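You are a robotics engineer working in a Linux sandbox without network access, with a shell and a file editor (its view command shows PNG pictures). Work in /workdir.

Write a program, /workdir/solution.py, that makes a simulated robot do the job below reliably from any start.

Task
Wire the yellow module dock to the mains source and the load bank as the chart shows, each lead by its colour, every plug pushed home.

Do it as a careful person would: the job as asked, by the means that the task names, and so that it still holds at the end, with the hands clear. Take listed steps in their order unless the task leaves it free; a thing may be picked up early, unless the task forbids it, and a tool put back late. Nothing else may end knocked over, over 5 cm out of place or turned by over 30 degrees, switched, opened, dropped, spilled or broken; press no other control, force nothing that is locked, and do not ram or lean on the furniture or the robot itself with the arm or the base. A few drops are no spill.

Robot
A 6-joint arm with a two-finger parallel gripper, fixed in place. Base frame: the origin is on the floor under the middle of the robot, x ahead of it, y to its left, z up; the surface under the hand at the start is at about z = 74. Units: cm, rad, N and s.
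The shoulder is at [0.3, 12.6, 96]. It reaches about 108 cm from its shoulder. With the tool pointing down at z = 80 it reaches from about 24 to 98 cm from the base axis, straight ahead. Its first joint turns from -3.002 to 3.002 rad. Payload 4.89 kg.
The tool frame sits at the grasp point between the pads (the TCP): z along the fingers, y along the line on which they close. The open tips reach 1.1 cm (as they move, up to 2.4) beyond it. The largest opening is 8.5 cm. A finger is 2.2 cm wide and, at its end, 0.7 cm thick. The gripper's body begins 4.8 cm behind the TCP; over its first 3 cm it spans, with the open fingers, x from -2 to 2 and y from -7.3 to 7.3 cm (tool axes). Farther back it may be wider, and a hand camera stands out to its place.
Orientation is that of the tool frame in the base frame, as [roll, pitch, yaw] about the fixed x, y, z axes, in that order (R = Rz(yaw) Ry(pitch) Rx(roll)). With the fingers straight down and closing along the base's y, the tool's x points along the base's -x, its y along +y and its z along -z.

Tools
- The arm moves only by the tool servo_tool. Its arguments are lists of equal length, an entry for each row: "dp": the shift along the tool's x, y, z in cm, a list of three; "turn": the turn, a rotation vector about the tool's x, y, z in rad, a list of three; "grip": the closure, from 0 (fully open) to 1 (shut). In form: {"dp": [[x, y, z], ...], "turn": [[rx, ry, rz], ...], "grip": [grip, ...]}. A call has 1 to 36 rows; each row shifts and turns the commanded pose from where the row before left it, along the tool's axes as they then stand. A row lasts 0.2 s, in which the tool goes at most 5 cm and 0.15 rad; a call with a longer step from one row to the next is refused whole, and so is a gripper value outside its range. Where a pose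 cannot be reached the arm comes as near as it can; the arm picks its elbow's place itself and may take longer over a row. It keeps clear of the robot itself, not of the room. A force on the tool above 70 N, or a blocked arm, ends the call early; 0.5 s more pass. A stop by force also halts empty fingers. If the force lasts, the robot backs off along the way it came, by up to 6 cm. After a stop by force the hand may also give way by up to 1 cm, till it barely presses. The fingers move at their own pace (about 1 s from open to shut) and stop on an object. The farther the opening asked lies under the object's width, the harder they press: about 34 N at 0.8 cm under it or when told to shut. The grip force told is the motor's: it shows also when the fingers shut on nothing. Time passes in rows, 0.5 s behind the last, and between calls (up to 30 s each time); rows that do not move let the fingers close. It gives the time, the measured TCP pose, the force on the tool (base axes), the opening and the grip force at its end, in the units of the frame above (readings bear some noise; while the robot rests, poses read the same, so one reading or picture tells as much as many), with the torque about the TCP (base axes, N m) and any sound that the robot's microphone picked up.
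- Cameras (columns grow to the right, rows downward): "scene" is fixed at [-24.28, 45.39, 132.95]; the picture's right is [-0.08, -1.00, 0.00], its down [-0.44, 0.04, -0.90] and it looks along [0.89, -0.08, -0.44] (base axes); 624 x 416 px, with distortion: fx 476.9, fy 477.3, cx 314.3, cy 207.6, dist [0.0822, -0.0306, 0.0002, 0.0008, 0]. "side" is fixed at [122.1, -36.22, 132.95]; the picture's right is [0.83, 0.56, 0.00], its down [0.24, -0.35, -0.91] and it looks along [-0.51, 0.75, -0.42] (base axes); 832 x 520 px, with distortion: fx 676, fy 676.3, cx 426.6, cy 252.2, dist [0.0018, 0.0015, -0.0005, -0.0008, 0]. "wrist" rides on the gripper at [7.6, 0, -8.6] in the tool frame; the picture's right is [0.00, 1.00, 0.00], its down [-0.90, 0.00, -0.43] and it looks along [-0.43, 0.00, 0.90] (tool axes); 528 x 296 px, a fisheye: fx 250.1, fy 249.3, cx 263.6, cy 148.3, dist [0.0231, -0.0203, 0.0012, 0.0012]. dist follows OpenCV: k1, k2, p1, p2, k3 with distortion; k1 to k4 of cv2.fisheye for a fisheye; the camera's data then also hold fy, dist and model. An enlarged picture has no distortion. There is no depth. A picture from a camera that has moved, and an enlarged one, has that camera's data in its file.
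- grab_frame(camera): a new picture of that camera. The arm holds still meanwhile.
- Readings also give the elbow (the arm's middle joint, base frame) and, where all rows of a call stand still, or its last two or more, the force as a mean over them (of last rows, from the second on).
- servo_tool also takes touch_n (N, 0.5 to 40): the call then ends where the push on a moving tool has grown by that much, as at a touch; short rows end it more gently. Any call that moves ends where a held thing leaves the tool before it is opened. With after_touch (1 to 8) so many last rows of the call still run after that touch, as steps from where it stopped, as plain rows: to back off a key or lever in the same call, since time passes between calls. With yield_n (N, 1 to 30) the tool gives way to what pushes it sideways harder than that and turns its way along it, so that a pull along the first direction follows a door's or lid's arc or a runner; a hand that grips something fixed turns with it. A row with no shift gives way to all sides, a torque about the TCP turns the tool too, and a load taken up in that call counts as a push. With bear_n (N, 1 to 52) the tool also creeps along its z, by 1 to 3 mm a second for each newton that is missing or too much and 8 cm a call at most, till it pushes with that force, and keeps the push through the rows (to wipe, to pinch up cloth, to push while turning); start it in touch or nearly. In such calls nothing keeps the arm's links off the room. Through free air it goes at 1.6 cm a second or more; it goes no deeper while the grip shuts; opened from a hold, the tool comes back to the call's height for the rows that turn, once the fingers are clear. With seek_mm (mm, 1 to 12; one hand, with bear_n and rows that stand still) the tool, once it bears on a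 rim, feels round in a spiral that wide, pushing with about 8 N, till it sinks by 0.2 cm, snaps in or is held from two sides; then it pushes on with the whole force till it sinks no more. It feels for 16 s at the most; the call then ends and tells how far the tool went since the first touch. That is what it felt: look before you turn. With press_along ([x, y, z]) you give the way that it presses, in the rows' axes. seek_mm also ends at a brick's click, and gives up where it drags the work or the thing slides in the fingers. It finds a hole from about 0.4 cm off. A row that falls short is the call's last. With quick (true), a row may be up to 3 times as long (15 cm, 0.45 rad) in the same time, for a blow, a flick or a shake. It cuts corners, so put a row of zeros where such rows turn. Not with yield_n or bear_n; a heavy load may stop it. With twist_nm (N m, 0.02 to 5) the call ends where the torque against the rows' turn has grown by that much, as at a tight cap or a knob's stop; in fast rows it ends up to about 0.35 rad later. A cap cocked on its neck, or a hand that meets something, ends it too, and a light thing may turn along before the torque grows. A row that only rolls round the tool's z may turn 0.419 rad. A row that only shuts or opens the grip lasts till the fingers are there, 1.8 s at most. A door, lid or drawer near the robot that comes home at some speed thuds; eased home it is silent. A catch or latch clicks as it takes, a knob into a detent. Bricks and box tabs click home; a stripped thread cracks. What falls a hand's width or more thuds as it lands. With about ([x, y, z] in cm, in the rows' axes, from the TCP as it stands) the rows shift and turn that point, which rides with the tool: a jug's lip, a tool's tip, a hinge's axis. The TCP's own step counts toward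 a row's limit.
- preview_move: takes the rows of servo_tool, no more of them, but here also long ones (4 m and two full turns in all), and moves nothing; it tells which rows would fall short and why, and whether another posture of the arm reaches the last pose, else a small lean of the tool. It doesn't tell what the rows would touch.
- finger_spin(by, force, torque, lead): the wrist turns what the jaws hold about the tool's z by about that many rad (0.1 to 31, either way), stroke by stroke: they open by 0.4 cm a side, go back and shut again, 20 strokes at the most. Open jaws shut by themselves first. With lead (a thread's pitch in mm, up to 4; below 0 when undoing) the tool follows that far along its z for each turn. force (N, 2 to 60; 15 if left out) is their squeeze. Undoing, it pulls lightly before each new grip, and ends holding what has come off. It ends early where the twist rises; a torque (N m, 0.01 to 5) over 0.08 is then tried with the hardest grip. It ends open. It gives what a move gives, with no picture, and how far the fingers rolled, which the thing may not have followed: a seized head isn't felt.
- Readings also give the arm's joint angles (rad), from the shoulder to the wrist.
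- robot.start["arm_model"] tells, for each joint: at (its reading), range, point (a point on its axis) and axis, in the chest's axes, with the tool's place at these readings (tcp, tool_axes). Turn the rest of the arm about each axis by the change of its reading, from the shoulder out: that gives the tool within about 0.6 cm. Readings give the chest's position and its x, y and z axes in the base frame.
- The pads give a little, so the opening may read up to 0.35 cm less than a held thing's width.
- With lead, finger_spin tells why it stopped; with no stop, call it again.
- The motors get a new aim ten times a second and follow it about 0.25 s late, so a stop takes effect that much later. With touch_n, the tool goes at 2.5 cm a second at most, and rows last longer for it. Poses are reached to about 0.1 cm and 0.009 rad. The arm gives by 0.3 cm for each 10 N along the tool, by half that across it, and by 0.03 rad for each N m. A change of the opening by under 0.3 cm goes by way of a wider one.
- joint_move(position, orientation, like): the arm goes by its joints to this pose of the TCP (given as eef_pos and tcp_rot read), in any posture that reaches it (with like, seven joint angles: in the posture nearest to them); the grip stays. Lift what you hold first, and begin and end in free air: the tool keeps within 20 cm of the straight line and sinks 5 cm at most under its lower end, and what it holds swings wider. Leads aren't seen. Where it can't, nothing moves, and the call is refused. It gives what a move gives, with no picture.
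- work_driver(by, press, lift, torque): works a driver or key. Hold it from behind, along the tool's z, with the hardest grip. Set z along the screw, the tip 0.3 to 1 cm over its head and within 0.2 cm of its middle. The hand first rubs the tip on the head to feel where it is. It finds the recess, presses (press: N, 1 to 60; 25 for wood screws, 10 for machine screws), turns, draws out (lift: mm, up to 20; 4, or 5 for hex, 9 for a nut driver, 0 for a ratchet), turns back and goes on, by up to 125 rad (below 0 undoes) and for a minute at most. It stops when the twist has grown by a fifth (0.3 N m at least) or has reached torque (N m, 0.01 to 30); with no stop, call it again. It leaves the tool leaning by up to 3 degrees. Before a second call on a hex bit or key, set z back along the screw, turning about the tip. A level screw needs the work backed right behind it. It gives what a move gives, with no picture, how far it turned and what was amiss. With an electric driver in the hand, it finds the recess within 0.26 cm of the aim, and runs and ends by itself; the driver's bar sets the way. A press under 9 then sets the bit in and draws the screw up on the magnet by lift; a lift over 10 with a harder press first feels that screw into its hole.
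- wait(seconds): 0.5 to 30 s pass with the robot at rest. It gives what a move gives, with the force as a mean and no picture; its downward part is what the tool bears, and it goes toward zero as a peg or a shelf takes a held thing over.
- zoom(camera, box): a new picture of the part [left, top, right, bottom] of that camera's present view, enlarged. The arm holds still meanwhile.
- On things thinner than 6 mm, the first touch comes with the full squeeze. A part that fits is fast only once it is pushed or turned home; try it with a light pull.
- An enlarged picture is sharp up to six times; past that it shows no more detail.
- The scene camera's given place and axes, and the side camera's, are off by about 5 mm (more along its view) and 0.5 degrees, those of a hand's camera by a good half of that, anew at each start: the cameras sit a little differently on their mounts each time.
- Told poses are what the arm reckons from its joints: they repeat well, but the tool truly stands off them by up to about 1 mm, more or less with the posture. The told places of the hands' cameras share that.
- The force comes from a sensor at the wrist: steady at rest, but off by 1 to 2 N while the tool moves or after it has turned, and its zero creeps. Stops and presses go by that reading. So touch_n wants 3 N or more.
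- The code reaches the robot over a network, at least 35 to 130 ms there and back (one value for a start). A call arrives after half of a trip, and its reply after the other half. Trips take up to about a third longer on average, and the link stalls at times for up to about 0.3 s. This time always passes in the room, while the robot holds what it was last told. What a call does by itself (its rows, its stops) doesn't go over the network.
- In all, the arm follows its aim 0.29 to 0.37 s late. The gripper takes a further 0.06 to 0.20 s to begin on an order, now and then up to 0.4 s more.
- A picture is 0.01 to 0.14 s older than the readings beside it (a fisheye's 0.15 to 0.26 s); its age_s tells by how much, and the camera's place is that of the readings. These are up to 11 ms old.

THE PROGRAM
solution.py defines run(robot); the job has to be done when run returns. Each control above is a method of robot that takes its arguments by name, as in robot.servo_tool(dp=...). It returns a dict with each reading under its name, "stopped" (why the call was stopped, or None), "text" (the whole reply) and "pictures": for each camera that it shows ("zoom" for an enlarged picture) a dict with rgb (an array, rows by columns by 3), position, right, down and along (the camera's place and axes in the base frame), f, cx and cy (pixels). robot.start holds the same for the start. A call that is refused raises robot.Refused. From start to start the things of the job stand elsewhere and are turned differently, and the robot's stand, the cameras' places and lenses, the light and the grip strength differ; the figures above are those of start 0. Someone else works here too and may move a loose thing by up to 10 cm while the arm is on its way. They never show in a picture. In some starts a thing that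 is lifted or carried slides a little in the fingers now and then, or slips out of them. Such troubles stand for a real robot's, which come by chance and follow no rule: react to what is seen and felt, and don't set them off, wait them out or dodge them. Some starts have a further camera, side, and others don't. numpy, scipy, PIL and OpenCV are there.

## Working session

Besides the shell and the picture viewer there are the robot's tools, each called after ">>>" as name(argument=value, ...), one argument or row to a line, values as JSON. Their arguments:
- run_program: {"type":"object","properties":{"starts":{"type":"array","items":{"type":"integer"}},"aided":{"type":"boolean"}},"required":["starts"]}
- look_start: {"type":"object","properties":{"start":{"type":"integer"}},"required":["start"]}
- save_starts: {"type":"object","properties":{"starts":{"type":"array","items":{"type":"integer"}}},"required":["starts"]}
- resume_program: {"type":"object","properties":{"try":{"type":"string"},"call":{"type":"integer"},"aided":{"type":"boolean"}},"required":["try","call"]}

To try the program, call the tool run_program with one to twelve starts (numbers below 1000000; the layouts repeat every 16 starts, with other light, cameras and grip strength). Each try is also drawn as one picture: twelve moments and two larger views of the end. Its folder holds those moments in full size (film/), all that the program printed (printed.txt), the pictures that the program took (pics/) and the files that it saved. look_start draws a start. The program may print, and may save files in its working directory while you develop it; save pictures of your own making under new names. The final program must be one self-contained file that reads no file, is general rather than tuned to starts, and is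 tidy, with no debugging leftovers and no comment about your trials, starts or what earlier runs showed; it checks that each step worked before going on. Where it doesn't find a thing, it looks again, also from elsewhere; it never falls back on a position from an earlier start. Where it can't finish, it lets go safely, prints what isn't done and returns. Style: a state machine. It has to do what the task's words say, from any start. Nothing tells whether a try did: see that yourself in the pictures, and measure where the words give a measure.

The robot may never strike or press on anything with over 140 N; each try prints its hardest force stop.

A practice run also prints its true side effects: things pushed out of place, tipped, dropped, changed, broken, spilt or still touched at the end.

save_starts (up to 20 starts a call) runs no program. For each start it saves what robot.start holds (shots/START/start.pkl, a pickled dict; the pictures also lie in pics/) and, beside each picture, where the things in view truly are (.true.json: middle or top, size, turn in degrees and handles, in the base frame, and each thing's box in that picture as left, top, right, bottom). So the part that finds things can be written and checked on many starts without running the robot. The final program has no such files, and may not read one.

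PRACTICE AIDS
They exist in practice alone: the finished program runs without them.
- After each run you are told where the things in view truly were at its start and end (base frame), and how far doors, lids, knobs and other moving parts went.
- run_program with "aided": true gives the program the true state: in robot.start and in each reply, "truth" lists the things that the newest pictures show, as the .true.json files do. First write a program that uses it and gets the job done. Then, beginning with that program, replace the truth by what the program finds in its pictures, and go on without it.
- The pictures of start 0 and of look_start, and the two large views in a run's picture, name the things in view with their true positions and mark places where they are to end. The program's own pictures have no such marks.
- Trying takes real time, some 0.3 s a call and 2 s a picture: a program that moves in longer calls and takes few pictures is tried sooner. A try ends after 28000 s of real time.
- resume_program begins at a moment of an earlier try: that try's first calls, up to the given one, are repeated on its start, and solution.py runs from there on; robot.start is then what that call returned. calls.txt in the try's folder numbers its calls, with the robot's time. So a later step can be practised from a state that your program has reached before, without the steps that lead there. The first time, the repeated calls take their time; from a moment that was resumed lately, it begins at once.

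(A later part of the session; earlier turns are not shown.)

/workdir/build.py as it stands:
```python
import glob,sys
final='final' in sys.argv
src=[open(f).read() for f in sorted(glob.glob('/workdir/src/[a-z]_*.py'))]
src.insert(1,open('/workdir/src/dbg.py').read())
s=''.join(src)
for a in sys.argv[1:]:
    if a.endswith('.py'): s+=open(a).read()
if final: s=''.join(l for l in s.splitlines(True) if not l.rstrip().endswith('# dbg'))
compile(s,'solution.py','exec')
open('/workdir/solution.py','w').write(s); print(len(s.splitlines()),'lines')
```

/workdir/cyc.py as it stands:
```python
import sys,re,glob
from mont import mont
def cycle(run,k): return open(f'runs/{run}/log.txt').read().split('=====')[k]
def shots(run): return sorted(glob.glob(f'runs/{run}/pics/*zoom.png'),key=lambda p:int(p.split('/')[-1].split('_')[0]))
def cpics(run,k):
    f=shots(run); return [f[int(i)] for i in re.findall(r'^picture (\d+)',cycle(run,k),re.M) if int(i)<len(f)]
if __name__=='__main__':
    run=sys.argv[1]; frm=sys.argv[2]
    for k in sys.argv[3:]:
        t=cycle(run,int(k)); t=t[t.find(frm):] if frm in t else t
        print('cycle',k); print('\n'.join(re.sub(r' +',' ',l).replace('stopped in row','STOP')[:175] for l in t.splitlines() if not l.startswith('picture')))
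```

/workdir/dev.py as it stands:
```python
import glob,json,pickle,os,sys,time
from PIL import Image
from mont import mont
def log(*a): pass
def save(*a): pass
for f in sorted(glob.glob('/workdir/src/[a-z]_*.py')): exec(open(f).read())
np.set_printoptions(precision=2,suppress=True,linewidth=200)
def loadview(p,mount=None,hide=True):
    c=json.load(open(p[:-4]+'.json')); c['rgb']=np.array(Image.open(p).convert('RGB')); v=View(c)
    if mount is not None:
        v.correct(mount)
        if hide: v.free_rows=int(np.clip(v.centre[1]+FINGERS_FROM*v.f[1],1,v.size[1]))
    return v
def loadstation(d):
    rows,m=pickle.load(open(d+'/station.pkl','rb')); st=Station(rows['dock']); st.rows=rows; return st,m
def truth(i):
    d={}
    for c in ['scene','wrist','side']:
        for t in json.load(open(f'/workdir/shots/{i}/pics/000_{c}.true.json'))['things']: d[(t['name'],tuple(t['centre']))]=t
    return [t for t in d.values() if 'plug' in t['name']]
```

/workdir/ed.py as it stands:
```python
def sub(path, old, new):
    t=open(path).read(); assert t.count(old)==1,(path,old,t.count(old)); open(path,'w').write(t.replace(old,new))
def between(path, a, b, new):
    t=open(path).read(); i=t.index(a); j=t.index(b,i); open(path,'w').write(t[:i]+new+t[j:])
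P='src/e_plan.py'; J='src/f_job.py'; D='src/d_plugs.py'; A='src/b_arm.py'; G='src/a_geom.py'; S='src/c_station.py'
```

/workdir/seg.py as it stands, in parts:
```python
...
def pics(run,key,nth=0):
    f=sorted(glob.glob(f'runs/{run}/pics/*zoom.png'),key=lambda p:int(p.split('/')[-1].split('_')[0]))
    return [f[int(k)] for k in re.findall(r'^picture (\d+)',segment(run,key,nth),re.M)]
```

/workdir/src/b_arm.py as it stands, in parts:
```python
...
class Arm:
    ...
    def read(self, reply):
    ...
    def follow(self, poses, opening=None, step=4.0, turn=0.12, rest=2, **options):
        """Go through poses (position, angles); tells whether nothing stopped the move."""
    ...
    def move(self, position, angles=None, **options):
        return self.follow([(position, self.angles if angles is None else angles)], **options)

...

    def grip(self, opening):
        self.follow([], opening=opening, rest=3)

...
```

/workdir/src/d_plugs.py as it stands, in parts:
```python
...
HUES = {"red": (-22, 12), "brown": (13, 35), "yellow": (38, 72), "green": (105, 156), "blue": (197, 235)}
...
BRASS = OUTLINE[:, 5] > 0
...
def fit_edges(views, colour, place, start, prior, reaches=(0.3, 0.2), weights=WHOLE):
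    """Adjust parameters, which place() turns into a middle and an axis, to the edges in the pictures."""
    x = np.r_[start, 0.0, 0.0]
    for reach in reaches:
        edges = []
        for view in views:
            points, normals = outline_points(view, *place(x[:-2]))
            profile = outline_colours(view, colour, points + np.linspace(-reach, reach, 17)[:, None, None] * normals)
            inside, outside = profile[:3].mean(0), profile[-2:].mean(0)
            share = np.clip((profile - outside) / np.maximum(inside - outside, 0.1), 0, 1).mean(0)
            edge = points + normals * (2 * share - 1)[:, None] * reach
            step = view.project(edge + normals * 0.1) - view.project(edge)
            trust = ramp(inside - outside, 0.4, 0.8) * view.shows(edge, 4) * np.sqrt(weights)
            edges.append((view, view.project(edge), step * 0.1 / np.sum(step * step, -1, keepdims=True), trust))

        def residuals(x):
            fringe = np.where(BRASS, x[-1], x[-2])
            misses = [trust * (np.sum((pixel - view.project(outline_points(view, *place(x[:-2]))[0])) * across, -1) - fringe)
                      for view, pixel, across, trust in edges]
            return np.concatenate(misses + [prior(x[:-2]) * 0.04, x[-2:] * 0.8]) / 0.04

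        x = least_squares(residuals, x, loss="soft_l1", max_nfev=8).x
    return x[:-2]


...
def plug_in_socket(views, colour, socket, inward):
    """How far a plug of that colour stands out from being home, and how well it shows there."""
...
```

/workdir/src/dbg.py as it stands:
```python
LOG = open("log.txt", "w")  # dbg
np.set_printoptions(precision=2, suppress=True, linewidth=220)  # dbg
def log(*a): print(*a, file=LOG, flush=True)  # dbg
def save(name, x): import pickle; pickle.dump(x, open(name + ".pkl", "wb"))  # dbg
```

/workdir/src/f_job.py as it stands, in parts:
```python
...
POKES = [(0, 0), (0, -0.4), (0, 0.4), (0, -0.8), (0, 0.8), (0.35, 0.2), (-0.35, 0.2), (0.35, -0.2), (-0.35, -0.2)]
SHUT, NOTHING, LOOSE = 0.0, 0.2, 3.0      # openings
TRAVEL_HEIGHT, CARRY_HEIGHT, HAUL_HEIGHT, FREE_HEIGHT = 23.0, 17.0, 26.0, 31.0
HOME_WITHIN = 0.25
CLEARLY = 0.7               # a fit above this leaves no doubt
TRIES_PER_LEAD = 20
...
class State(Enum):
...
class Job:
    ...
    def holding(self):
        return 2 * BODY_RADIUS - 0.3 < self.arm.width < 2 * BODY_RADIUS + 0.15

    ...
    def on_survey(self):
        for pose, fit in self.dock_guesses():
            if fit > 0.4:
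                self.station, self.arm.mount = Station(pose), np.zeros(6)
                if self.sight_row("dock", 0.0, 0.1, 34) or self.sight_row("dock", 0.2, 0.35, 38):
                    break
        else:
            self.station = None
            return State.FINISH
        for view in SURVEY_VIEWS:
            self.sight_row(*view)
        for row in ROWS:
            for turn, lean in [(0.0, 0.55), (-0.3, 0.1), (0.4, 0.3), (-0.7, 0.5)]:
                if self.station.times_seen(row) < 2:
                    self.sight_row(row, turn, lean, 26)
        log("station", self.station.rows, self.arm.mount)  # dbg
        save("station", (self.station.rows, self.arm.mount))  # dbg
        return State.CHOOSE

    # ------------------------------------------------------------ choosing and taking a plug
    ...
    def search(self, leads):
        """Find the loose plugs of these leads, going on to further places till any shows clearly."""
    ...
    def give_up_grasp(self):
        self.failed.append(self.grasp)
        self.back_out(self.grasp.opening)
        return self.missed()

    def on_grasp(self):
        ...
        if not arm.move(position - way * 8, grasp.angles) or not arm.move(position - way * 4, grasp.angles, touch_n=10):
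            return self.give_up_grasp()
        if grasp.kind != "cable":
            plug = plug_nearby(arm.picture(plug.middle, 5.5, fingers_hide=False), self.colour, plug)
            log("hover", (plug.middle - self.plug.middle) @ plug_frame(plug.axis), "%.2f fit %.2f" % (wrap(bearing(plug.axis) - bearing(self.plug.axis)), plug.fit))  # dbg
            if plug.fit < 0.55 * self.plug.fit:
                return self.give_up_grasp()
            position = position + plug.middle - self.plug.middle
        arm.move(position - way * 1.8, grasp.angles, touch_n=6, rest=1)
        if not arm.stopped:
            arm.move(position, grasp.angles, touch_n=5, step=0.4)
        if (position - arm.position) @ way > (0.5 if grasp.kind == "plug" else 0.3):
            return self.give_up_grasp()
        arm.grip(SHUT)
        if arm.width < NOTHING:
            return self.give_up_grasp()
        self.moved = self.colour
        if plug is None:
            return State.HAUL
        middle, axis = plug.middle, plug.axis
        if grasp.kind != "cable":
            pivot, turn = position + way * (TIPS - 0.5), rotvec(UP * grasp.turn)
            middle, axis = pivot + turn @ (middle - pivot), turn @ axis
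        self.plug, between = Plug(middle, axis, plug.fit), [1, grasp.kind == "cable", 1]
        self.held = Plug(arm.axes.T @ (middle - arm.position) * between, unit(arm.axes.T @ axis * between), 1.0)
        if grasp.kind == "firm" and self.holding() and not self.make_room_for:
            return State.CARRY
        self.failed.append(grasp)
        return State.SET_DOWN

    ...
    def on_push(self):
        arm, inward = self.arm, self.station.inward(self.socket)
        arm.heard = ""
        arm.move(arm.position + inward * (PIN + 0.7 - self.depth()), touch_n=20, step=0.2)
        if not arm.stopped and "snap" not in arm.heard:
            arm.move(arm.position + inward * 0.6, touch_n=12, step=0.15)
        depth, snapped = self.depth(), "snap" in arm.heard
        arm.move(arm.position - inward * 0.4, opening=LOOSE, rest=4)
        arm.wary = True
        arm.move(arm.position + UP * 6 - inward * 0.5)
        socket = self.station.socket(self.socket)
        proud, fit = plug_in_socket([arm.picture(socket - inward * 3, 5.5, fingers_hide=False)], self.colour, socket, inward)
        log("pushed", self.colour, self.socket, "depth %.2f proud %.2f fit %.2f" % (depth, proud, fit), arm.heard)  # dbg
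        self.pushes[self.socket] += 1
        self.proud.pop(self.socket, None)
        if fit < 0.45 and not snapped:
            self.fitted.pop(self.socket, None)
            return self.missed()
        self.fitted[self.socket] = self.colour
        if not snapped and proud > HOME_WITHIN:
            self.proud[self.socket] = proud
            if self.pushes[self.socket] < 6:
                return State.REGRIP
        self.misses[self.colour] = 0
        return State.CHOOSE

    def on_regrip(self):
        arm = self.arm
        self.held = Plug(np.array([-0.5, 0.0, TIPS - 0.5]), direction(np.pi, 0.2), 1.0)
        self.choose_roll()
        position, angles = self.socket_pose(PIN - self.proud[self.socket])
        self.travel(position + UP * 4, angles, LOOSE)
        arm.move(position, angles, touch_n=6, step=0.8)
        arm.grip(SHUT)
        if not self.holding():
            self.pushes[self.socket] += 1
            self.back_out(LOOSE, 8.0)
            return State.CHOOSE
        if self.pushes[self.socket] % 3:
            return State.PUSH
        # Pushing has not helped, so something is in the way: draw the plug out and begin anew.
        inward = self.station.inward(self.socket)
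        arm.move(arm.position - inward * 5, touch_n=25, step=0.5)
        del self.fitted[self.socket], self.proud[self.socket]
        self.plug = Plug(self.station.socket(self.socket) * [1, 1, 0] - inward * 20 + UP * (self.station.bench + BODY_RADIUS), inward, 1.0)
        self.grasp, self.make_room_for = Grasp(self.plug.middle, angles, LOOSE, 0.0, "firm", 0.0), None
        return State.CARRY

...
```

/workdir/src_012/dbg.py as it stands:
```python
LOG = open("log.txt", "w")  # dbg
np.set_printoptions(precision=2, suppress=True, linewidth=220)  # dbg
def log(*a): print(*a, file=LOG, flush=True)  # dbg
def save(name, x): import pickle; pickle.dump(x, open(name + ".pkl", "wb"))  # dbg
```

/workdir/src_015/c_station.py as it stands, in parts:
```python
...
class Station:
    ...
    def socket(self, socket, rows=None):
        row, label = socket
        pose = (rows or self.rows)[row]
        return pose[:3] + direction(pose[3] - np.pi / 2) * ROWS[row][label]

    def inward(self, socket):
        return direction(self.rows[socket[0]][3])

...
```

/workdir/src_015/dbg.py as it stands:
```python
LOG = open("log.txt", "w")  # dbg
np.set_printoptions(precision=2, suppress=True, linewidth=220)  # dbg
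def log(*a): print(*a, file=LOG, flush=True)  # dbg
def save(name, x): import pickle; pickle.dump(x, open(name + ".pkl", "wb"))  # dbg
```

```bash
cd /workdir && python3 - <<'E'
from ed import *
sub(D,'''        def residuals(x):
            fringe = np.where(BRASS, x[-1], x[-2])''','''        def residuals(x):
            fringe = np.where(BRASS, x[-1], x[-2])''')
sub(D,'''        x = least_squares(residuals, x, loss="soft_l1", max_nfev=8).x''','''        x = x + least_squares(lambda step: residuals(x + step), np.zeros(len(x)), loss="soft_l1", max_nfev=8).x''')
E
cat > t20.py <<'E'
from dev import *
from cyc import *
import re,ast,collections
from multiprocessing import Pool
def one(d):
    run=d[5:]; st,m=loadstation(d); f=shots(run); out=[]; pics=[]; prev=''
    for l in open(d+'/log.txt'):
        if l.startswith('picture'): pics.append(int(l.split()[1]))
        g=re.match(r"(check|pushed \w+) (\(.*?\)) (?:depth \S+ )?proud (\S+) fit (\S+)(.*)",l)
        if g:
            s=ast.literal_eval(g[2]); col={'U':'yellow','V':'green','W':'red','+':'brown','-':'blue'}[s[1]]
            ck=g[1]=='check'
            if max(pics)>=len(f): continue
            vs=[loadview(f[i],m,ck) for i in (pics[-3:] if ck else pics[-1:])]
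            p,fit=plug_in_socket(vs,col,st.socket(s),st.inward(s))
            out.append((ck,col,run,s,float(g[3]),p,fit,g[5]))
    return out
ds=[d for d in sorted(glob.glob('runs/01[245]_*'))]
R=sum(Pool(4).map(one,ds),[])
for ck in (0,1):
    for col in HUES:
        v=np.array([r[5] for r in R if r[0]==ck and r[1]==col and r[6]>0.45]); print(ck,col,len(v),np.percentile(v,[0,5,25,50,75,95,100]).round(2))
for r in R:
    if r[5]>0.15 or r[5]<-0.05: print(r[:5],'%.2f %.2f'%r[5:7],r[7])
E
nproc; time python3 t20.py
```

```text
2
0 red 47 [-0.05 -0.04 -0.    0.02  0.05  0.08  0.1 ]
0 brown 47 [-0.05 -0.02 -0.01  0.01  0.04  0.08  0.65]
0 yellow 47 [-0.06 -0.02  0.    0.04  0.07  0.56  0.64]
0 green 48 [-0.05 -0.03  0.01  0.02  0.05  0.09  0.1 ]
0 blue 44 [-0.04 -0.02  0.02  0.04  0.06  0.13  0.59]
1 red 47 [0.01 0.01 0.03 0.05 0.07 0.13 0.24]
1 brown 48 [-0.02 -0.01  0.02  0.04  0.05  0.1   0.11]
1 yellow 47 [-0.    0.01  0.03  0.05  0.07  0.11  0.12]
1 green 47 [-0.01  0.    0.03  0.05  0.06  0.1   0.42]
1 blue 43 [-0.01  0.01  0.04  0.05  0.08  0.11  0.13]
(False, 'brown', '012_start0', ('load', '+'), -0.0) -0.05 1.00  snap
(False, 'blue', '012_start1', ('load', '-'), 0.59) 0.59 1.00  
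(False, 'yellow', '012_start2', ('dock', 'U'), 0.54) 0.54 0.82  snap
(True, 'green', '012_start4', ('dock', 'V'), -0.1) -0.10 0.00 
(True, 'green', '012_start4', ('source', 'V'), 0.42) 0.42 1.00 
(False, 'yellow', '012_start5', ('dock', 'U'), 0.16) 0.16 0.83  snap
(False, 'yellow', '014_start2', ('source', 'U'), 0.64) 0.64 1.00  
(False, 'yellow', '014_start2', ('dock', 'U'), 0.6) 0.60 0.47  snap
(False, 'brown', '014_start8', ('dock', '+'), -0.3) -0.30 0.15  thud
(False, 'yellow', '015_start11', ('source', 'U'), 0.56) 0.56 0.75  snap
(True, 'red', '015_start12', ('dock', 'W'), 0.24) 0.24 1.00 
(True, 'red', '015_start12', ('source', 'W'), 0.21) 0.21 1.00 
(False, 'yellow', '015_start13', ('dock', 'U'), -0.06) -0.06 0.70  snap
(False, 'yellow', '015_start16', ('source', 'U'), 0.18) 0.18 1.00  snap
(False, 'green', '015_start17', ('dock', 'V'), -0.0) -0.05 1.00  snap
(False, 'brown', '015_start7', ('load', '+'), 0.65) 0.65 1.00  
real	0m19.071s
user	0m35.154s
sys	0m1.803s
```

```bash
cd /workdir && python3 - <<'E'
from ed import *
sub(J,"HOME_WITHIN = 0.25\n","HOME_WITHIN = 0.17          # how far a plug may seem to stand out in three pictures; twice that in one\n")
sub(J,"if not snapped and proud > HOME_WITHIN:","if not snapped and proud > 2 * HOME_WITHIN:")
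sub(J,"        if self.pushes[self.socket] % 3:\n","        if self.pushes[self.socket] % 3 or self.proud[self.socket] < 2 * HOME_WITHIN:\n")
sub(J,"""        self.misses[self.colour] = 0
        return State.CHOOSE
""","""        return State.CHOOSE
""")
sub(J,"""        arm.move(position - way * 1.8, grasp.angles, touch_n=6, rest=1)
        if not arm.stopped:
            arm.move(position, grasp.angles, touch_n=5, step=0.4)
        if (position - arm.position) @ way > (0.5 if grasp.kind == "plug" else 0.3):
            return self.give_up_grasp()
        arm.grip(SHUT)
        if arm.width < NOTHING:
            return self.give_up_grasp()
        self.moved = self.colour
""","""        push = 5 + 2 * min(self.misses[self.colour], 3)
        arm.move(position - way * 1.8, grasp.angles, touch_n=push + 1, rest=1)
        if not arm.stopped:
            arm.move(position, grasp.angles, touch_n=push, step=0.4)
        short = (position - arm.position) @ way
        if short > (0.3 if grasp.kind == "cable" else 0.6):
            return self.give_up_grasp()
        arm.grip(SHUT, yield_n=15)
        if arm.width < (NOTHING if grasp.kind == "cable" else CABLE):
            return self.give_up_grasp()
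        self.moved, self.misses[self.colour] = self.colour, 0
""")
sub(J,"""if grasp.kind == "firm" and self.holding() and not self.make_room_for:""","""if grasp.kind == "firm" and short < 0.3 and self.holding() and not self.make_room_for:""")
sub(J,"SHUT, NOTHING, LOOSE = 0.0, 0.2, 3.0      # openings","SHUT, NOTHING, CABLE, LOOSE = 0.0, 0.2, 0.49, 3.0      # openings")
sub(A,"""    def grip(self, opening):
        self.follow([], opening=opening, rest=3)""","""    def grip(self, opening, **options):
        self.follow([], opening=opening, rest=3, **options)""")
E
python3 - <<'E'
# widths after closing, by grasp kind
import re,glob,collections
d=collections.defaultdict(list)
for f in glob.glob('/workdir/runs/0[12]*/log.txt'):
    for sg in open(f).read().split('====='):
        m=re.search(r'^close .* fit \S+ (\w+) .* o(\S+) t',sg,re.M)
        if not m or '-- GRASP' not in sg: continue
        g=sg.split('-- GRASP')[1].split('\n-- ')[0]
        w=[float(x) for x in re.findall(r' w (\S+)',g)]
        if w: d[m[1]].append(min(w))
for k,v in d.items(): print(k,len(v),sorted(x for x in v if not 1.4<x<1.5))
E
```

```text
firm 220 [0.41, 0.64, 1.33, 1.5, 1.5, 1.5, 1.5, 1.5, 1.5, 1.5, 1.5, 1.5, 1.5, 1.5, 1.5, 1.5, 1.5, 1.5, 1.5, 1.5, 1.5, 1.5, 1.5, 1.5, 1.5, 1.5, 1.5, 1.5, 1.52, 1.52, 1.52, 1.52, 1.52, 1.9, 2.25, 2.25, 2.25, 2.32, 3.2, 3.2, 3.88]
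cable 3 [0.36, 0.36, 0.4]
plug 11 [0.0, 0.0, 0.37, 0.52, 0.56, 0.56, 0.6, 0.84, 1.52, 1.6]
```

```bash
cd /workdir && python3 build.py
```

```text
1593 lines
```

>>> run_program(
  starts=[23,27,38,28,18,20,25,26,29,30,31,33],
)

```text
start 23: the program ran to its end; ended at 805 s after 349 calls; force stops 0; side effects: none; picture: runs/026_start23/film.png
truly, at the start (base frame, cm): yellow power lead middle [51.4, 55.7, 74.3]; yellow test plug middle [60.2, 42.6, 74.7], turned -155.0 degrees; yellow test plug middle [64.1, 44.4, 74.7], turned -158.0 degrees; green power lead middle [36.3, 47.7, 74.3]; green test plug middle [44.4, 33.0, 74.7], turned -144.0 degrees; green test plug middle [47.9, 35.6, 74.7], turned -144.0 degrees; red power lead middle [46.3, 43.8, 74.3]; red test plug middle [55.5, 29.5, 74.7], turned -132.0 degrees; red test plug middle [58.3, 32.8, 74.7], turned 49.0 degrees; brown power lead middle [77.9, 13.7, 74.6]; brown test plug middle [72.2, 29.2, 74.7], turned -159.0 degrees; brown test plug middle [76.8, 30.7, 74.7], turned -168.0 degrees; blue power lead middle [79.8, 12.5, 74.5]; blue test plug middle [63.3, 15.7, 74.7], turned -113.0 degrees; blue test plug middle [64.7, 19.9, 74.7], turned -110.0 degrees
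truly, at the end (base frame, cm): yellow power lead middle [42.7, 52.6, 80.9]; yellow test plug middle [40.9, 69.9, 81.8], turned 134.0 degrees; yellow test plug middle [59.8, 51.0, 86.4], turned -46.0 degrees; green power lead middle [44.5, 47.1, 80.9]; green test plug middle [63.7, 47.2, 86.4], turned -45.0 degrees; green test plug middle [44.8, 66.0, 81.8], turned 134.0 degrees; red power lead middle [49.0, 43.1, 81.6]; red test plug middle [67.6, 43.3, 86.4], turned -45.0 degrees; red test plug middle [48.7, 62.2, 81.8], turned 135.0 degrees; brown power lead middle [76.6, 18.6, 83.5]; brown test plug middle [73.1, 37.7, 86.4], turned 133.0 degrees; brown test plug middle [92.9, 18.0, 81.8], turned 133.0 degrees; blue power lead middle [77.8, 18.1, 81.2]; blue test plug middle [77.0, 33.9, 86.4], turned 136.0 degrees; blue test plug middle [89.0, 21.8, 81.8], turned 139.0 degrees
All ten plugs are home.

start 27: the program ran to its end; ended at 1085 s after 457 calls; force stops 0; side effects: none; picture: runs/026_start27/film.png
truly, at the start (base frame, cm): yellow power lead middle [51.0, 63.5, 74.4]; yellow test plug middle [61.4, 51.1, 74.7], turned -144.0 degrees; yellow test plug middle [64.8, 53.7, 74.7], turned -144.0 degrees; green power lead middle [37.1, 43.2, 74.2]; green test plug middle [50.7, 33.2, 74.7], turned -119.0 degrees; green test plug middle [52.7, 37.0, 74.7], turned -119.0 degrees; red power lead middle [51.7, 55.2, 74.3]; red test plug middle [57.8, 39.5, 74.7], turned -153.0 degrees; red test plug middle [61.6, 41.5, 74.7], turned 29.0 degrees; brown power lead middle [84.9, 26.4, 74.3]; brown test plug middle [72.4, 34.8, 74.7], turned -108.0 degrees; brown test plug middle [73.7, 38.9, 74.7], turned -109.0 degrees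; blue power lead middle [83.1, 15.1, 74.3]; blue test plug middle [67.9, 22.3, 74.7], turned 57.0 degrees; blue test plug middle [70.3, 25.9, 74.7], turned 58.0 degrees
truly, at the end (base frame, cm): yellow power lead middle [42.9, 57.7, 80.7]; yellow test plug middle [59.8, 58.1, 86.4], turned 138.0 degrees; yellow test plug middle [40.9, 77.0, 81.8], turned -42.0 degrees; green power lead middle [44.3, 53.7, 80.0]; green test plug middle [63.7, 54.2, 86.4], turned -45.0 degrees; green test plug middle [44.8, 73.1, 81.8], turned -45.0 degrees; red power lead middle [48.6, 52.6, 80.3]; red test plug middle [67.6, 50.3, 86.4], turned 135.0 degrees; red test plug middle [48.7, 69.2, 81.8], turned -45.0 degrees; brown power lead middle [75.3, 26.6, 81.1]; brown test plug middle [92.9, 25.0, 81.8], turned 134.0 degrees; brown test plug middle [73.1, 44.8, 86.4], turned -43.0 degrees; blue power lead middle [72.6, 24.4, 79.9]; blue test plug middle [77.0, 40.9, 86.4], turned -46.0 degrees; blue test plug middle [89.0, 28.9, 81.8], turned -46.0 degrees
All ten plugs are home.

start 38: the program ran to its end; ended at 812 s after 345 calls; force stops 0; side effects: none; picture: runs/026_start38/film.png
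truly, at the start (base frame, cm): yellow power lead middle [45.5, 49.6, 74.3]; yellow test plug middle [54.7, 35.3, 74.7], turned -132.0 degrees; yellow test plug middle [57.5, 38.5, 74.7], turned 51.0 degrees; green power lead middle [33.2, 41.1, 74.4]; green test plug middle [43.3, 27.2, 74.7], turned -137.0 degrees; green test plug middle [45.9, 30.8, 74.7], turned -137.0 degrees; red power lead middle [28.3, 50.5, 74.5]; red test plug middle [42.0, 41.3, 74.7], turned 62.0 degrees; red test plug middle [44.3, 44.5, 74.7], turned 64.0 degrees; brown power lead middle [79.2, 20.4, 74.3]; brown test plug middle [64.4, 28.2, 74.7], turned -125.0 degrees; brown test plug middle [66.8, 31.7, 74.7], turned -126.0 degrees; blue power lead middle [66.9, 12.0, 74.3]; blue test plug middle [51.7, 19.2, 74.7], turned 57.0 degrees; blue test plug middle [54.0, 22.8, 74.7], turned 58.0 degrees
truly, at the end (base frame, cm): yellow power lead middle [34.9, 52.1, 79.9]; yellow test plug middle [52.7, 51.1, 86.4], turned 135.0 degrees; yellow test plug middle [33.9, 69.9, 81.8], turned -46.0 degrees; green power lead middle [38.5, 46.1, 79.6]; green test plug middle [56.6, 47.2, 86.4], turned 142.0 degrees; green test plug middle [37.8, 66.0, 81.8], turned -45.0 degrees; red power lead middle [40.9, 43.1, 79.3]; red test plug middle [60.5, 43.3, 86.4], turned -45.0 degrees; red test plug middle [41.6, 62.2, 81.8], turned -46.0 degrees; brown power lead middle [68.8, 20.6, 79.5]; brown test plug middle [85.8, 18.0, 81.8], turned 134.0 degrees; brown test plug middle [66.1, 37.7, 86.4], turned -43.0 degrees; blue power lead middle [66.4, 17.8, 79.0]; blue test plug middle [69.9, 33.9, 86.4], turned -45.0 degrees; blue test plug middle [82.0, 21.9, 81.8], turned 135.0 degrees
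All ten plugs are home.

start 28: the program ran to its end; ended at 922 s after 409 calls; force stops 0; side effects: none; picture: runs/026_start28/film.png
truly, at the start (base frame, cm): yellow power lead middle [54.1, 38.7, 74.6]; yellow test plug middle [69.1, 28.7, 74.7], turned -118.0 degrees; yellow test plug middle [69.2, 35.3, 74.7], turned 55.0 degrees; green power lead middle [34.2, 46.2, 74.3]; green test plug middle [41.9, 31.3, 74.7], turned -146.0 degrees; green test plug middle [45.5, 33.7, 74.7], turned -146.0 degrees; red power lead middle [51.4, 41.6, 74.3]; red test plug middle [58.5, 25.8, 74.7], turned -144.0 degrees; red test plug middle [61.8, 29.3, 74.8], turned -85.0 degrees; brown power lead middle [79.2, 4.4, 74.3]; brown test plug middle [70.4, 18.7, 74.7], turned -156.0 degrees; brown test plug middle [74.3, 20.5, 74.7], turned -156.0 degrees; blue power lead middle [66.5, 0.7, 74.3]; blue test plug middle [56.2, 14.1, 74.7], turned 30.0 degrees; blue test plug middle [60.0, 16.2, 74.7], turned 30.0 degrees
truly, at the end (base frame, cm): yellow power lead middle [47.6, 41.8, 78.3]; yellow test plug middle [44.5, 59.3, 81.8], turned 137.0 degrees; yellow test plug middle [63.3, 40.4, 86.4], turned 135.0 degrees; green power lead middle [49.4, 36.7, 79.9]; green test plug middle [48.4, 55.4, 81.8], turned -61.0 degrees; green test plug middle [67.2, 36.6, 86.4], turned 133.0 degrees; red power lead middle [53.0, 35.3, 80.3]; red test plug middle [52.3, 51.5, 81.8], turned -47.0 degrees; red test plug middle [71.1, 32.7, 86.4], turned -44.0 degrees; brown power lead middle [77.4, 7.8, 80.6]; brown test plug middle [76.7, 27.1, 86.4], turned -43.0 degrees; brown test plug middle [96.4, 7.4, 81.8], turned 130.0 degrees; blue power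 lead middle [75.8, 6.6, 80.1]; blue test plug middle [80.5, 23.3, 86.4], turned -45.0 degrees; blue test plug middle [92.5, 11.2, 81.8], turned -46.0 degrees
All ten plugs are home.

start 18: the program ran to its end; ended at 980 s after 401 calls; force stops 0; side effects: none; picture: runs/026_start18/film.png
truly, at the start (base frame, cm): yellow power lead middle [41.1, 60.0, 74.5]; yellow test plug middle [54.3, 49.9, 74.7], turned -120.0 degrees; yellow test plug middle [56.7, 53.4, 74.7], turned -121.0 degrees; green power lead middle [29.5, 59.8, 74.4]; green test plug middle [35.9, 43.2, 74.7], turned -156.0 degrees; green test plug middle [37.9, 46.8, 74.7], turned -157.0 degrees; red power lead middle [51.7, 56.2, 74.5]; red test plug middle [59.6, 41.9, 74.7], turned -147.0 degrees; red test plug middle [63.2, 44.3, 74.7], turned 33.0 degrees; brown power lead middle [76.1, 15.3, 74.3]; brown test plug middle [68.0, 30.0, 74.7], turned -159.0 degrees; brown test plug middle [72.0, 31.5, 74.7], turned -159.0 degrees; blue power lead middle [68.1, 23.5, 74.5]; blue test plug middle [55.6, 32.5, 74.7], turned 67.0 degrees; blue test plug middle [57.3, 36.5, 74.7], turned -114.0 degrees
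truly, at the end (base frame, cm): yellow power lead middle [38.9, 55.5, 80.7]; yellow test plug middle [56.3, 54.6, 86.4], turned 135.0 degrees; yellow test plug middle [37.4, 73.5, 81.8], turned -44.0 degrees; green power lead middle [40.5, 52.0, 81.1]; green test plug middle [60.2, 50.7, 86.4], turned -43.0 degrees; green test plug middle [41.3, 69.6, 81.8], turned -45.0 degrees; red power lead middle [44.0, 49.9, 81.0]; red test plug middle [64.0, 46.8, 86.4], turned 135.0 degrees; red test plug middle [45.2, 65.7, 81.8], turned 137.0 degrees; brown power lead middle [70.0, 21.8, 80.3]; brown test plug middle [69.6, 41.3, 86.4], turned -44.0 degrees; brown test plug middle [89.4, 21.5, 81.8], turned 134.0 degrees; blue power lead middle [68.7, 22.2, 80.5]; blue test plug middle [73.5, 37.4, 86.4], turned -43.0 degrees; blue test plug middle [85.5, 25.4, 81.8], turned 139.0 degrees
All ten plugs are home.

start 20: the program ran to its end; ended at 873 s after 365 calls; force stops 0; side effects: none; picture: runs/026_start20/film.png
truly, at the start (base frame, cm): yellow power lead middle [49.2, 57.9, 74.4]; yellow test plug middle [59.4, 45.5, 74.7], turned -133.0 degrees; yellow test plug middle [63.2, 47.7, 74.7], turned 49.0 degrees; green power lead middle [35.6, 48.1, 74.3]; green test plug middle [43.3, 33.2, 74.7], turned -146.0 degrees; green test plug middle [46.9, 35.7, 74.7], turned -146.0 degrees; red power lead middle [50.5, 46.7, 74.3]; red test plug middle [54.3, 30.4, 74.7], turned -165.0 degrees; red test plug middle [58.3, 31.7, 74.7], turned -160.0 degrees; brown power lead middle [84.8, 27.0, 79.8]; brown test plug middle [70.7, 28.8, 74.7], turned 76.0 degrees; brown test plug middle [71.8, 33.1, 74.7], turned -104.0 degrees; blue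 power lead middle [80.5, 16.9, 74.3]; blue test plug middle [63.8, 18.7, 74.7], turned 77.0 degrees; blue test plug middle [64.8, 22.9, 74.7], turned 77.0 degrees
truly, at the end (base frame, cm): yellow power lead middle [42.2, 52.6, 81.0]; yellow test plug middle [40.9, 69.9, 81.8], turned 136.0 degrees; yellow test plug middle [59.8, 51.1, 86.4], turned -45.0 degrees; green power lead middle [44.3, 46.8, 80.9]; green test plug middle [63.7, 47.2, 86.4], turned -44.0 degrees; green test plug middle [44.8, 66.0, 81.8], turned 139.0 degrees; red power lead middle [48.7, 44.3, 81.1]; red test plug middle [67.6, 43.3, 86.4], turned 135.0 degrees; red test plug middle [48.7, 62.2, 81.8], turned 134.0 degrees; brown power lead middle [80.3, 22.0, 82.7]; brown test plug middle [92.9, 18.0, 81.8], turned -45.0 degrees; brown test plug middle [73.1, 37.7, 86.4], turned 136.0 degrees; blue power lead middle [72.9, 17.2, 80.4]; blue test plug middle [77.0, 33.9, 86.4], turned 135.0 degrees; blue test plug middle [89.0, 21.9, 81.8], turned -46.0 degrees
All ten plugs are home.

start 25: the program ran to its end; ended at 893 s after 373 calls; force stops 0; side effects: none; picture: runs/026_start25/film.png
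truly, at the start (base frame, cm): yellow power lead middle [45.9, 44.2, 74.3]; yellow test plug middle [55.7, 30.5, 74.7], turned -137.0 degrees; yellow test plug middle [58.8, 33.4, 74.7], turned 45.0 degrees; green power lead middle [40.2, 30.1, 74.3]; green test plug middle [50.2, 16.6, 74.7], turned -136.0 degrees; green test plug middle [53.3, 19.6, 74.7], turned -137.0 degrees; red power lead middle [36.9, 41.1, 74.3]; red test plug middle [47.5, 28.0, 74.7], turned -134.0 degrees; red test plug middle [50.4, 31.1, 74.7], turned 47.0 degrees; brown power lead middle [87.6, 8.4, 74.3]; brown test plug middle [73.5, 17.6, 74.7], turned -131.0 degrees; brown test plug middle [76.4, 20.9, 74.7], turned -131.0 degrees; blue power lead middle [66.5, 6.2, 74.3]; blue test plug middle [58.5, 21.0, 74.7], turned 21.0 degrees; blue test plug middle [62.5, 22.6, 74.7], turned 21.0 degrees
truly, at the end (base frame, cm): yellow power lead middle [39.2, 41.2, 79.1]; yellow test plug middle [37.4, 59.3, 81.8], turned 136.0 degrees; yellow test plug middle [56.3, 40.4, 86.4], turned 136.0 degrees; green power lead middle [42.6, 36.3, 79.9]; green test plug middle [60.2, 36.6, 86.4], turned 135.0 degrees; green test plug middle [41.3, 55.4, 81.8], turned 130.0 degrees; red power lead middle [44.2, 35.3, 80.9]; red test plug middle [64.0, 32.7, 86.4], turned -44.0 degrees; red test plug middle [45.2, 51.5, 81.8], turned -46.0 degrees; brown power lead middle [70.5, 8.3, 81.3]; brown test plug middle [89.4, 7.4, 81.8], turned 135.0 degrees; brown test plug middle [69.6, 27.1, 86.4], turned -45.0 degrees; blue power lead middle [68.0, 7.7, 80.0]; blue test plug middle [73.5, 23.3, 86.4], turned -45.0 degrees; blue test plug middle [85.5, 11.2, 81.8], turned 134.0 degrees
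All ten plugs are home.

start 26: the program ran to its end; ended at 834 s after 365 calls; force stops 0; side effects: none; picture: runs/026_start26/film.png
truly, at the start (base frame, cm): yellow power lead middle [49.6, 63.9, 74.4]; yellow test plug middle [61.5, 51.8, 74.7], turned 53.0 degrees; yellow test plug middle [63.6, 55.2, 74.7], turned 53.0 degrees; green power lead middle [35.7, 40.4, 71.9]; green test plug middle [50.3, 32.8, 74.7], turned -106.0 degrees; green test plug middle [51.3, 37.0, 74.7], turned -104.0 degrees; red power lead middle [45.5, 58.3, 74.3]; red test plug middle [55.0, 44.5, 74.7], turned -135.0 degrees; red test plug middle [58.2, 47.1, 74.7], turned 44.0 degrees; brown power lead middle [74.9, 21.3, 74.6]; brown test plug middle [68.0, 37.2, 74.7], turned -161.0 degrees; brown test plug middle [72.4, 37.1, 74.7], turned 27.0 degrees; blue power lead middle [71.6, 25.6, 74.6]; blue test plug middle [56.3, 30.0, 74.7], turned 70.0 degrees; blue test plug middle [55.9, 32.9, 74.7], turned 65.0 degrees
truly, at the end (base frame, cm): yellow power lead middle [42.4, 58.9, 79.3]; yellow test plug middle [40.9, 77.0, 81.8], turned -45.0 degrees; yellow test plug middle [59.8, 58.1, 86.4], turned -36.0 degrees; green power lead middle [44.6, 53.7, 79.7]; green test plug middle [63.7, 54.2, 86.4], turned -45.0 degrees; green test plug middle [44.8, 73.1, 81.8], turned -45.0 degrees; red power lead middle [48.0, 51.4, 81.1]; red test plug middle [67.6, 50.3, 86.4], turned 134.0 degrees; red test plug middle [48.7, 69.2, 81.8], turned -41.0 degrees; brown power lead middle [73.5, 25.8, 80.8]; brown test plug middle [73.1, 44.8, 86.4], turned 129.0 degrees; brown test plug middle [92.9, 25.0, 81.8], turned -45.0 degrees; blue power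 lead middle [72.8, 25.1, 79.8]; blue test plug middle [77.0, 40.9, 86.4], turned 135.0 degrees; blue test plug middle [89.0, 28.9, 81.8], turned -44.0 degrees
All ten plugs are home.

start 29: the program ran to its end; ended at 861 s after 390 calls; force stops 0; side effects: none; picture: runs/026_start29/film.png
truly, at the start (base frame, cm): yellow power lead middle [59.8, 54.8, 74.3]; yellow test plug middle [68.5, 40.5, 74.7], turned -142.0 degrees; yellow test plug middle [71.9, 43.1, 74.7], turned 41.0 degrees; green power lead middle [40.9, 40.7, 74.3]; green test plug middle [53.8, 30.0, 74.7], turned -122.0 degrees; green test plug middle [56.1, 33.6, 74.7], turned -122.0 degrees; red power lead middle [52.3, 50.2, 74.3]; red test plug middle [61.3, 36.0, 74.7], turned -141.0 degrees; red test plug middle [64.7, 38.8, 74.7], turned 40.0 degrees; brown power lead middle [82.5, 10.2, 74.4]; brown test plug middle [78.5, 26.4, 74.7], turned -172.0 degrees; brown test plug middle [82.9, 27.1, 74.7], turned -173.0 degrees; blue power lead middle [74.0, 12.6, 74.4]; blue test plug middle [60.9, 23.3, 74.7], turned -135.0 degrees; blue test plug middle [64.1, 26.1, 74.7], turned -135.0 degrees
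truly, at the end (base frame, cm): yellow power lead middle [49.9, 52.1, 80.2]; yellow test plug middle [48.0, 69.9, 81.8], turned 133.0 degrees; yellow test plug middle [66.9, 51.0, 86.4], turned -45.0 degrees; green power lead middle [51.3, 46.4, 80.4]; green test plug middle [70.8, 47.2, 86.4], turned -45.0 degrees; green test plug middle [51.9, 66.0, 81.8], turned 133.0 degrees; red power lead middle [56.3, 43.9, 81.3]; red test plug middle [74.7, 43.3, 86.4], turned 137.0 degrees; red test plug middle [55.8, 62.1, 81.8], turned -33.0 degrees; brown power lead middle [82.1, 17.9, 80.2]; brown test plug middle [80.2, 37.8, 86.4], turned -43.0 degrees; brown test plug middle [100.0, 18.0, 81.8], turned -32.0 degrees; blue power lead middle [80.8, 18.6, 79.5]; blue test plug middle [84.1, 33.9, 86.4], turned 135.0 degrees; blue test plug middle [96.1, 21.9, 81.8], turned -49.0 degrees
All ten plugs are home.

start 30: the program ran to its end; ended at 894 s after 400 calls; force stops 0; side effects: none; picture: runs/026_start30/film.png
truly, at the start (base frame, cm): yellow power lead middle [42.6, 50.9, 74.3]; yellow test plug middle [58.6, 45.6, 74.7], turned -101.0 degrees; yellow test plug middle [59.4, 49.9, 74.7], turned 83.0 degrees; green power lead middle [26.9, 49.4, 74.3]; green test plug middle [39.4, 38.2, 74.7], turned -125.0 degrees; green test plug middle [41.8, 41.7, 74.7], turned -125.0 degrees; red power lead middle [32.5, 64.4, 74.3]; red test plug middle [42.3, 50.5, 74.8], turned -77.0 degrees; red test plug middle [45.8, 54.1, 74.8], turned 69.0 degrees; brown power lead middle [80.2, 23.1, 74.3]; brown test plug middle [67.5, 31.0, 74.7], turned -104.0 degrees; brown test plug middle [68.6, 35.1, 74.7], turned -105.0 degrees; blue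 power lead middle [68.5, 16.0, 74.3]; blue test plug middle [54.8, 25.7, 74.7], turned 47.0 degrees; blue test plug middle [57.7, 28.9, 74.7], turned 48.0 degrees
truly, at the end (base frame, cm): yellow power lead middle [36.1, 59.1, 79.3]; yellow test plug middle [52.7, 58.1, 86.4], turned -43.0 degrees; yellow test plug middle [33.9, 77.0, 81.8], turned -46.0 degrees; green power lead middle [38.6, 54.8, 80.3]; green test plug middle [56.6, 54.2, 86.4], turned -45.0 degrees; green test plug middle [37.7, 73.1, 81.8], turned -45.0 degrees; red power lead middle [40.6, 51.2, 80.3]; red test plug middle [41.7, 69.2, 81.8], turned -45.0 degrees; red test plug middle [60.5, 50.3, 86.4], turned 135.0 degrees; brown power lead middle [66.4, 26.8, 80.2]; brown test plug middle [66.1, 44.8, 86.4], turned -45.0 degrees; brown test plug middle [85.8, 25.0, 81.8], turned 134.0 degrees; blue power lead middle [65.2, 24.3, 80.1]; blue test plug middle [69.9, 40.9, 86.4], turned -45.0 degrees; blue test plug middle [82.0, 28.9, 81.8], turned 135.0 degrees
All ten plugs are home.

start 31: the program ran to its end; ended at 846 s after 368 calls; force stops 0; side effects: none; picture: runs/026_start31/film.png
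truly, at the start (base frame, cm): yellow power lead middle [45.2, 52.2, 74.3]; yellow test plug middle [59.6, 43.6, 74.7], turned -114.0 degrees; yellow test plug middle [61.4, 47.5, 74.7], turned 69.0 degrees; green power lead middle [33.3, 39.7, 74.1]; green test plug middle [46.8, 29.7, 74.7], turned -118.0 degrees; green test plug middle [48.9, 33.5, 74.7], turned -118.0 degrees; red power lead middle [50.9, 41.1, 74.3]; red test plug middle [62.8, 29.3, 74.7], turned -128.0 degrees; red test plug middle [65.5, 32.7, 74.7], turned 53.0 degrees; brown power lead middle [91.2, 10.2, 74.6]; brown test plug middle [80.4, 23.2, 74.8], turned -127.0 degrees; brown test plug middle [84.0, 25.2, 74.7], turned 34.0 degrees; blue power lead middle [84.6, 13.6, 74.3]; blue test plug middle [68.1, 16.3, 74.7], turned 75.0 degrees; blue test plug middle [69.1, 20.5, 74.7], turned 73.0 degrees
truly, at the end (base frame, cm): yellow power lead middle [44.0, 47.6, 80.9]; yellow test plug middle [63.4, 47.5, 86.4], turned -44.0 degrees; yellow test plug middle [44.5, 66.4, 81.8], turned 135.0 degrees; green power lead middle [48.4, 43.2, 81.0]; green test plug middle [67.2, 43.6, 86.4], turned -45.0 degrees; green test plug middle [48.4, 62.5, 81.8], turned -45.0 degrees; red power lead middle [51.0, 40.9, 80.7]; red test plug middle [71.1, 39.7, 86.4], turned 134.0 degrees; red test plug middle [52.3, 58.6, 81.8], turned -43.0 degrees; brown power lead middle [78.8, 14.6, 80.8]; brown test plug middle [76.7, 34.2, 86.4], turned -45.0 degrees; brown test plug middle [96.4, 14.4, 81.8], turned 137.0 degrees; blue power lead middle [76.9, 19.0, 80.4]; blue test plug middle [80.5, 30.3, 86.4], turned -45.0 degrees; blue test plug middle [92.5, 18.3, 81.8], turned 137.0 degrees
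All ten plugs are home.

start 33: the program ran to its end; ended at 785 s after 353 calls; force stops 0; side effects: none; picture: runs/026_start33/film.png
truly, at the start (base frame, cm): yellow power lead middle [43.6, 61.1, 74.3]; yellow test plug middle [49.3, 45.4, 74.7], turned -154.0 degrees; yellow test plug middle [53.2, 47.2, 74.7], turned 28.0 degrees; green power lead middle [31.6, 50.6, 74.3]; green test plug middle [36.0, 34.4, 74.7], turned -158.0 degrees; green test plug middle [39.9, 36.1, 74.7], turned -158.0 degrees; red power lead middle [43.3, 49.1, 74.4]; red test plug middle [52.5, 35.1, 74.7], turned -135.0 degrees; red test plug middle [55.5, 38.2, 74.7], turned 46.0 degrees; brown power lead middle [68.5, 17.1, 74.7]; brown test plug middle [63.6, 33.2, 74.7], turned -168.0 degrees; brown test plug middle [67.9, 33.8, 74.7], turned -168.0 degrees; blue power lead middle [60.7, 18.7, 74.4]; blue test plug middle [44.9, 24.3, 74.7], turned -116.0 degrees; blue test plug middle [46.8, 28.2, 74.7], turned -116.0 degrees
truly, at the end (base frame, cm): yellow power lead middle [34.5, 52.1, 80.7]; yellow test plug middle [33.9, 69.9, 81.8], turned 135.0 degrees; yellow test plug middle [52.7, 51.1, 86.4], turned -44.0 degrees; green power lead middle [37.0, 49.0, 79.6]; green test plug middle [56.6, 47.2, 86.4], turned -46.0 degrees; green test plug middle [37.8, 66.0, 81.8], turned -43.0 degrees; red power lead middle [41.0, 48.4, 81.6]; red test plug middle [60.5, 43.3, 86.4], turned -45.0 degrees; red test plug middle [41.6, 62.2, 81.8], turned -44.0 degrees; brown power lead middle [67.6, 18.8, 79.4]; brown test plug middle [66.1, 37.7, 86.4], turned 133.0 degrees; brown test plug middle [85.8, 18.0, 81.8], turned 135.0 degrees;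 blue power lead middle [66.6, 19.6, 79.7]; blue test plug middle [69.9, 33.9, 86.4], turned -43.0 degrees; blue test plug middle [81.9, 21.9, 81.8], turned 136.0 degrees
All ten plugs are home.
```

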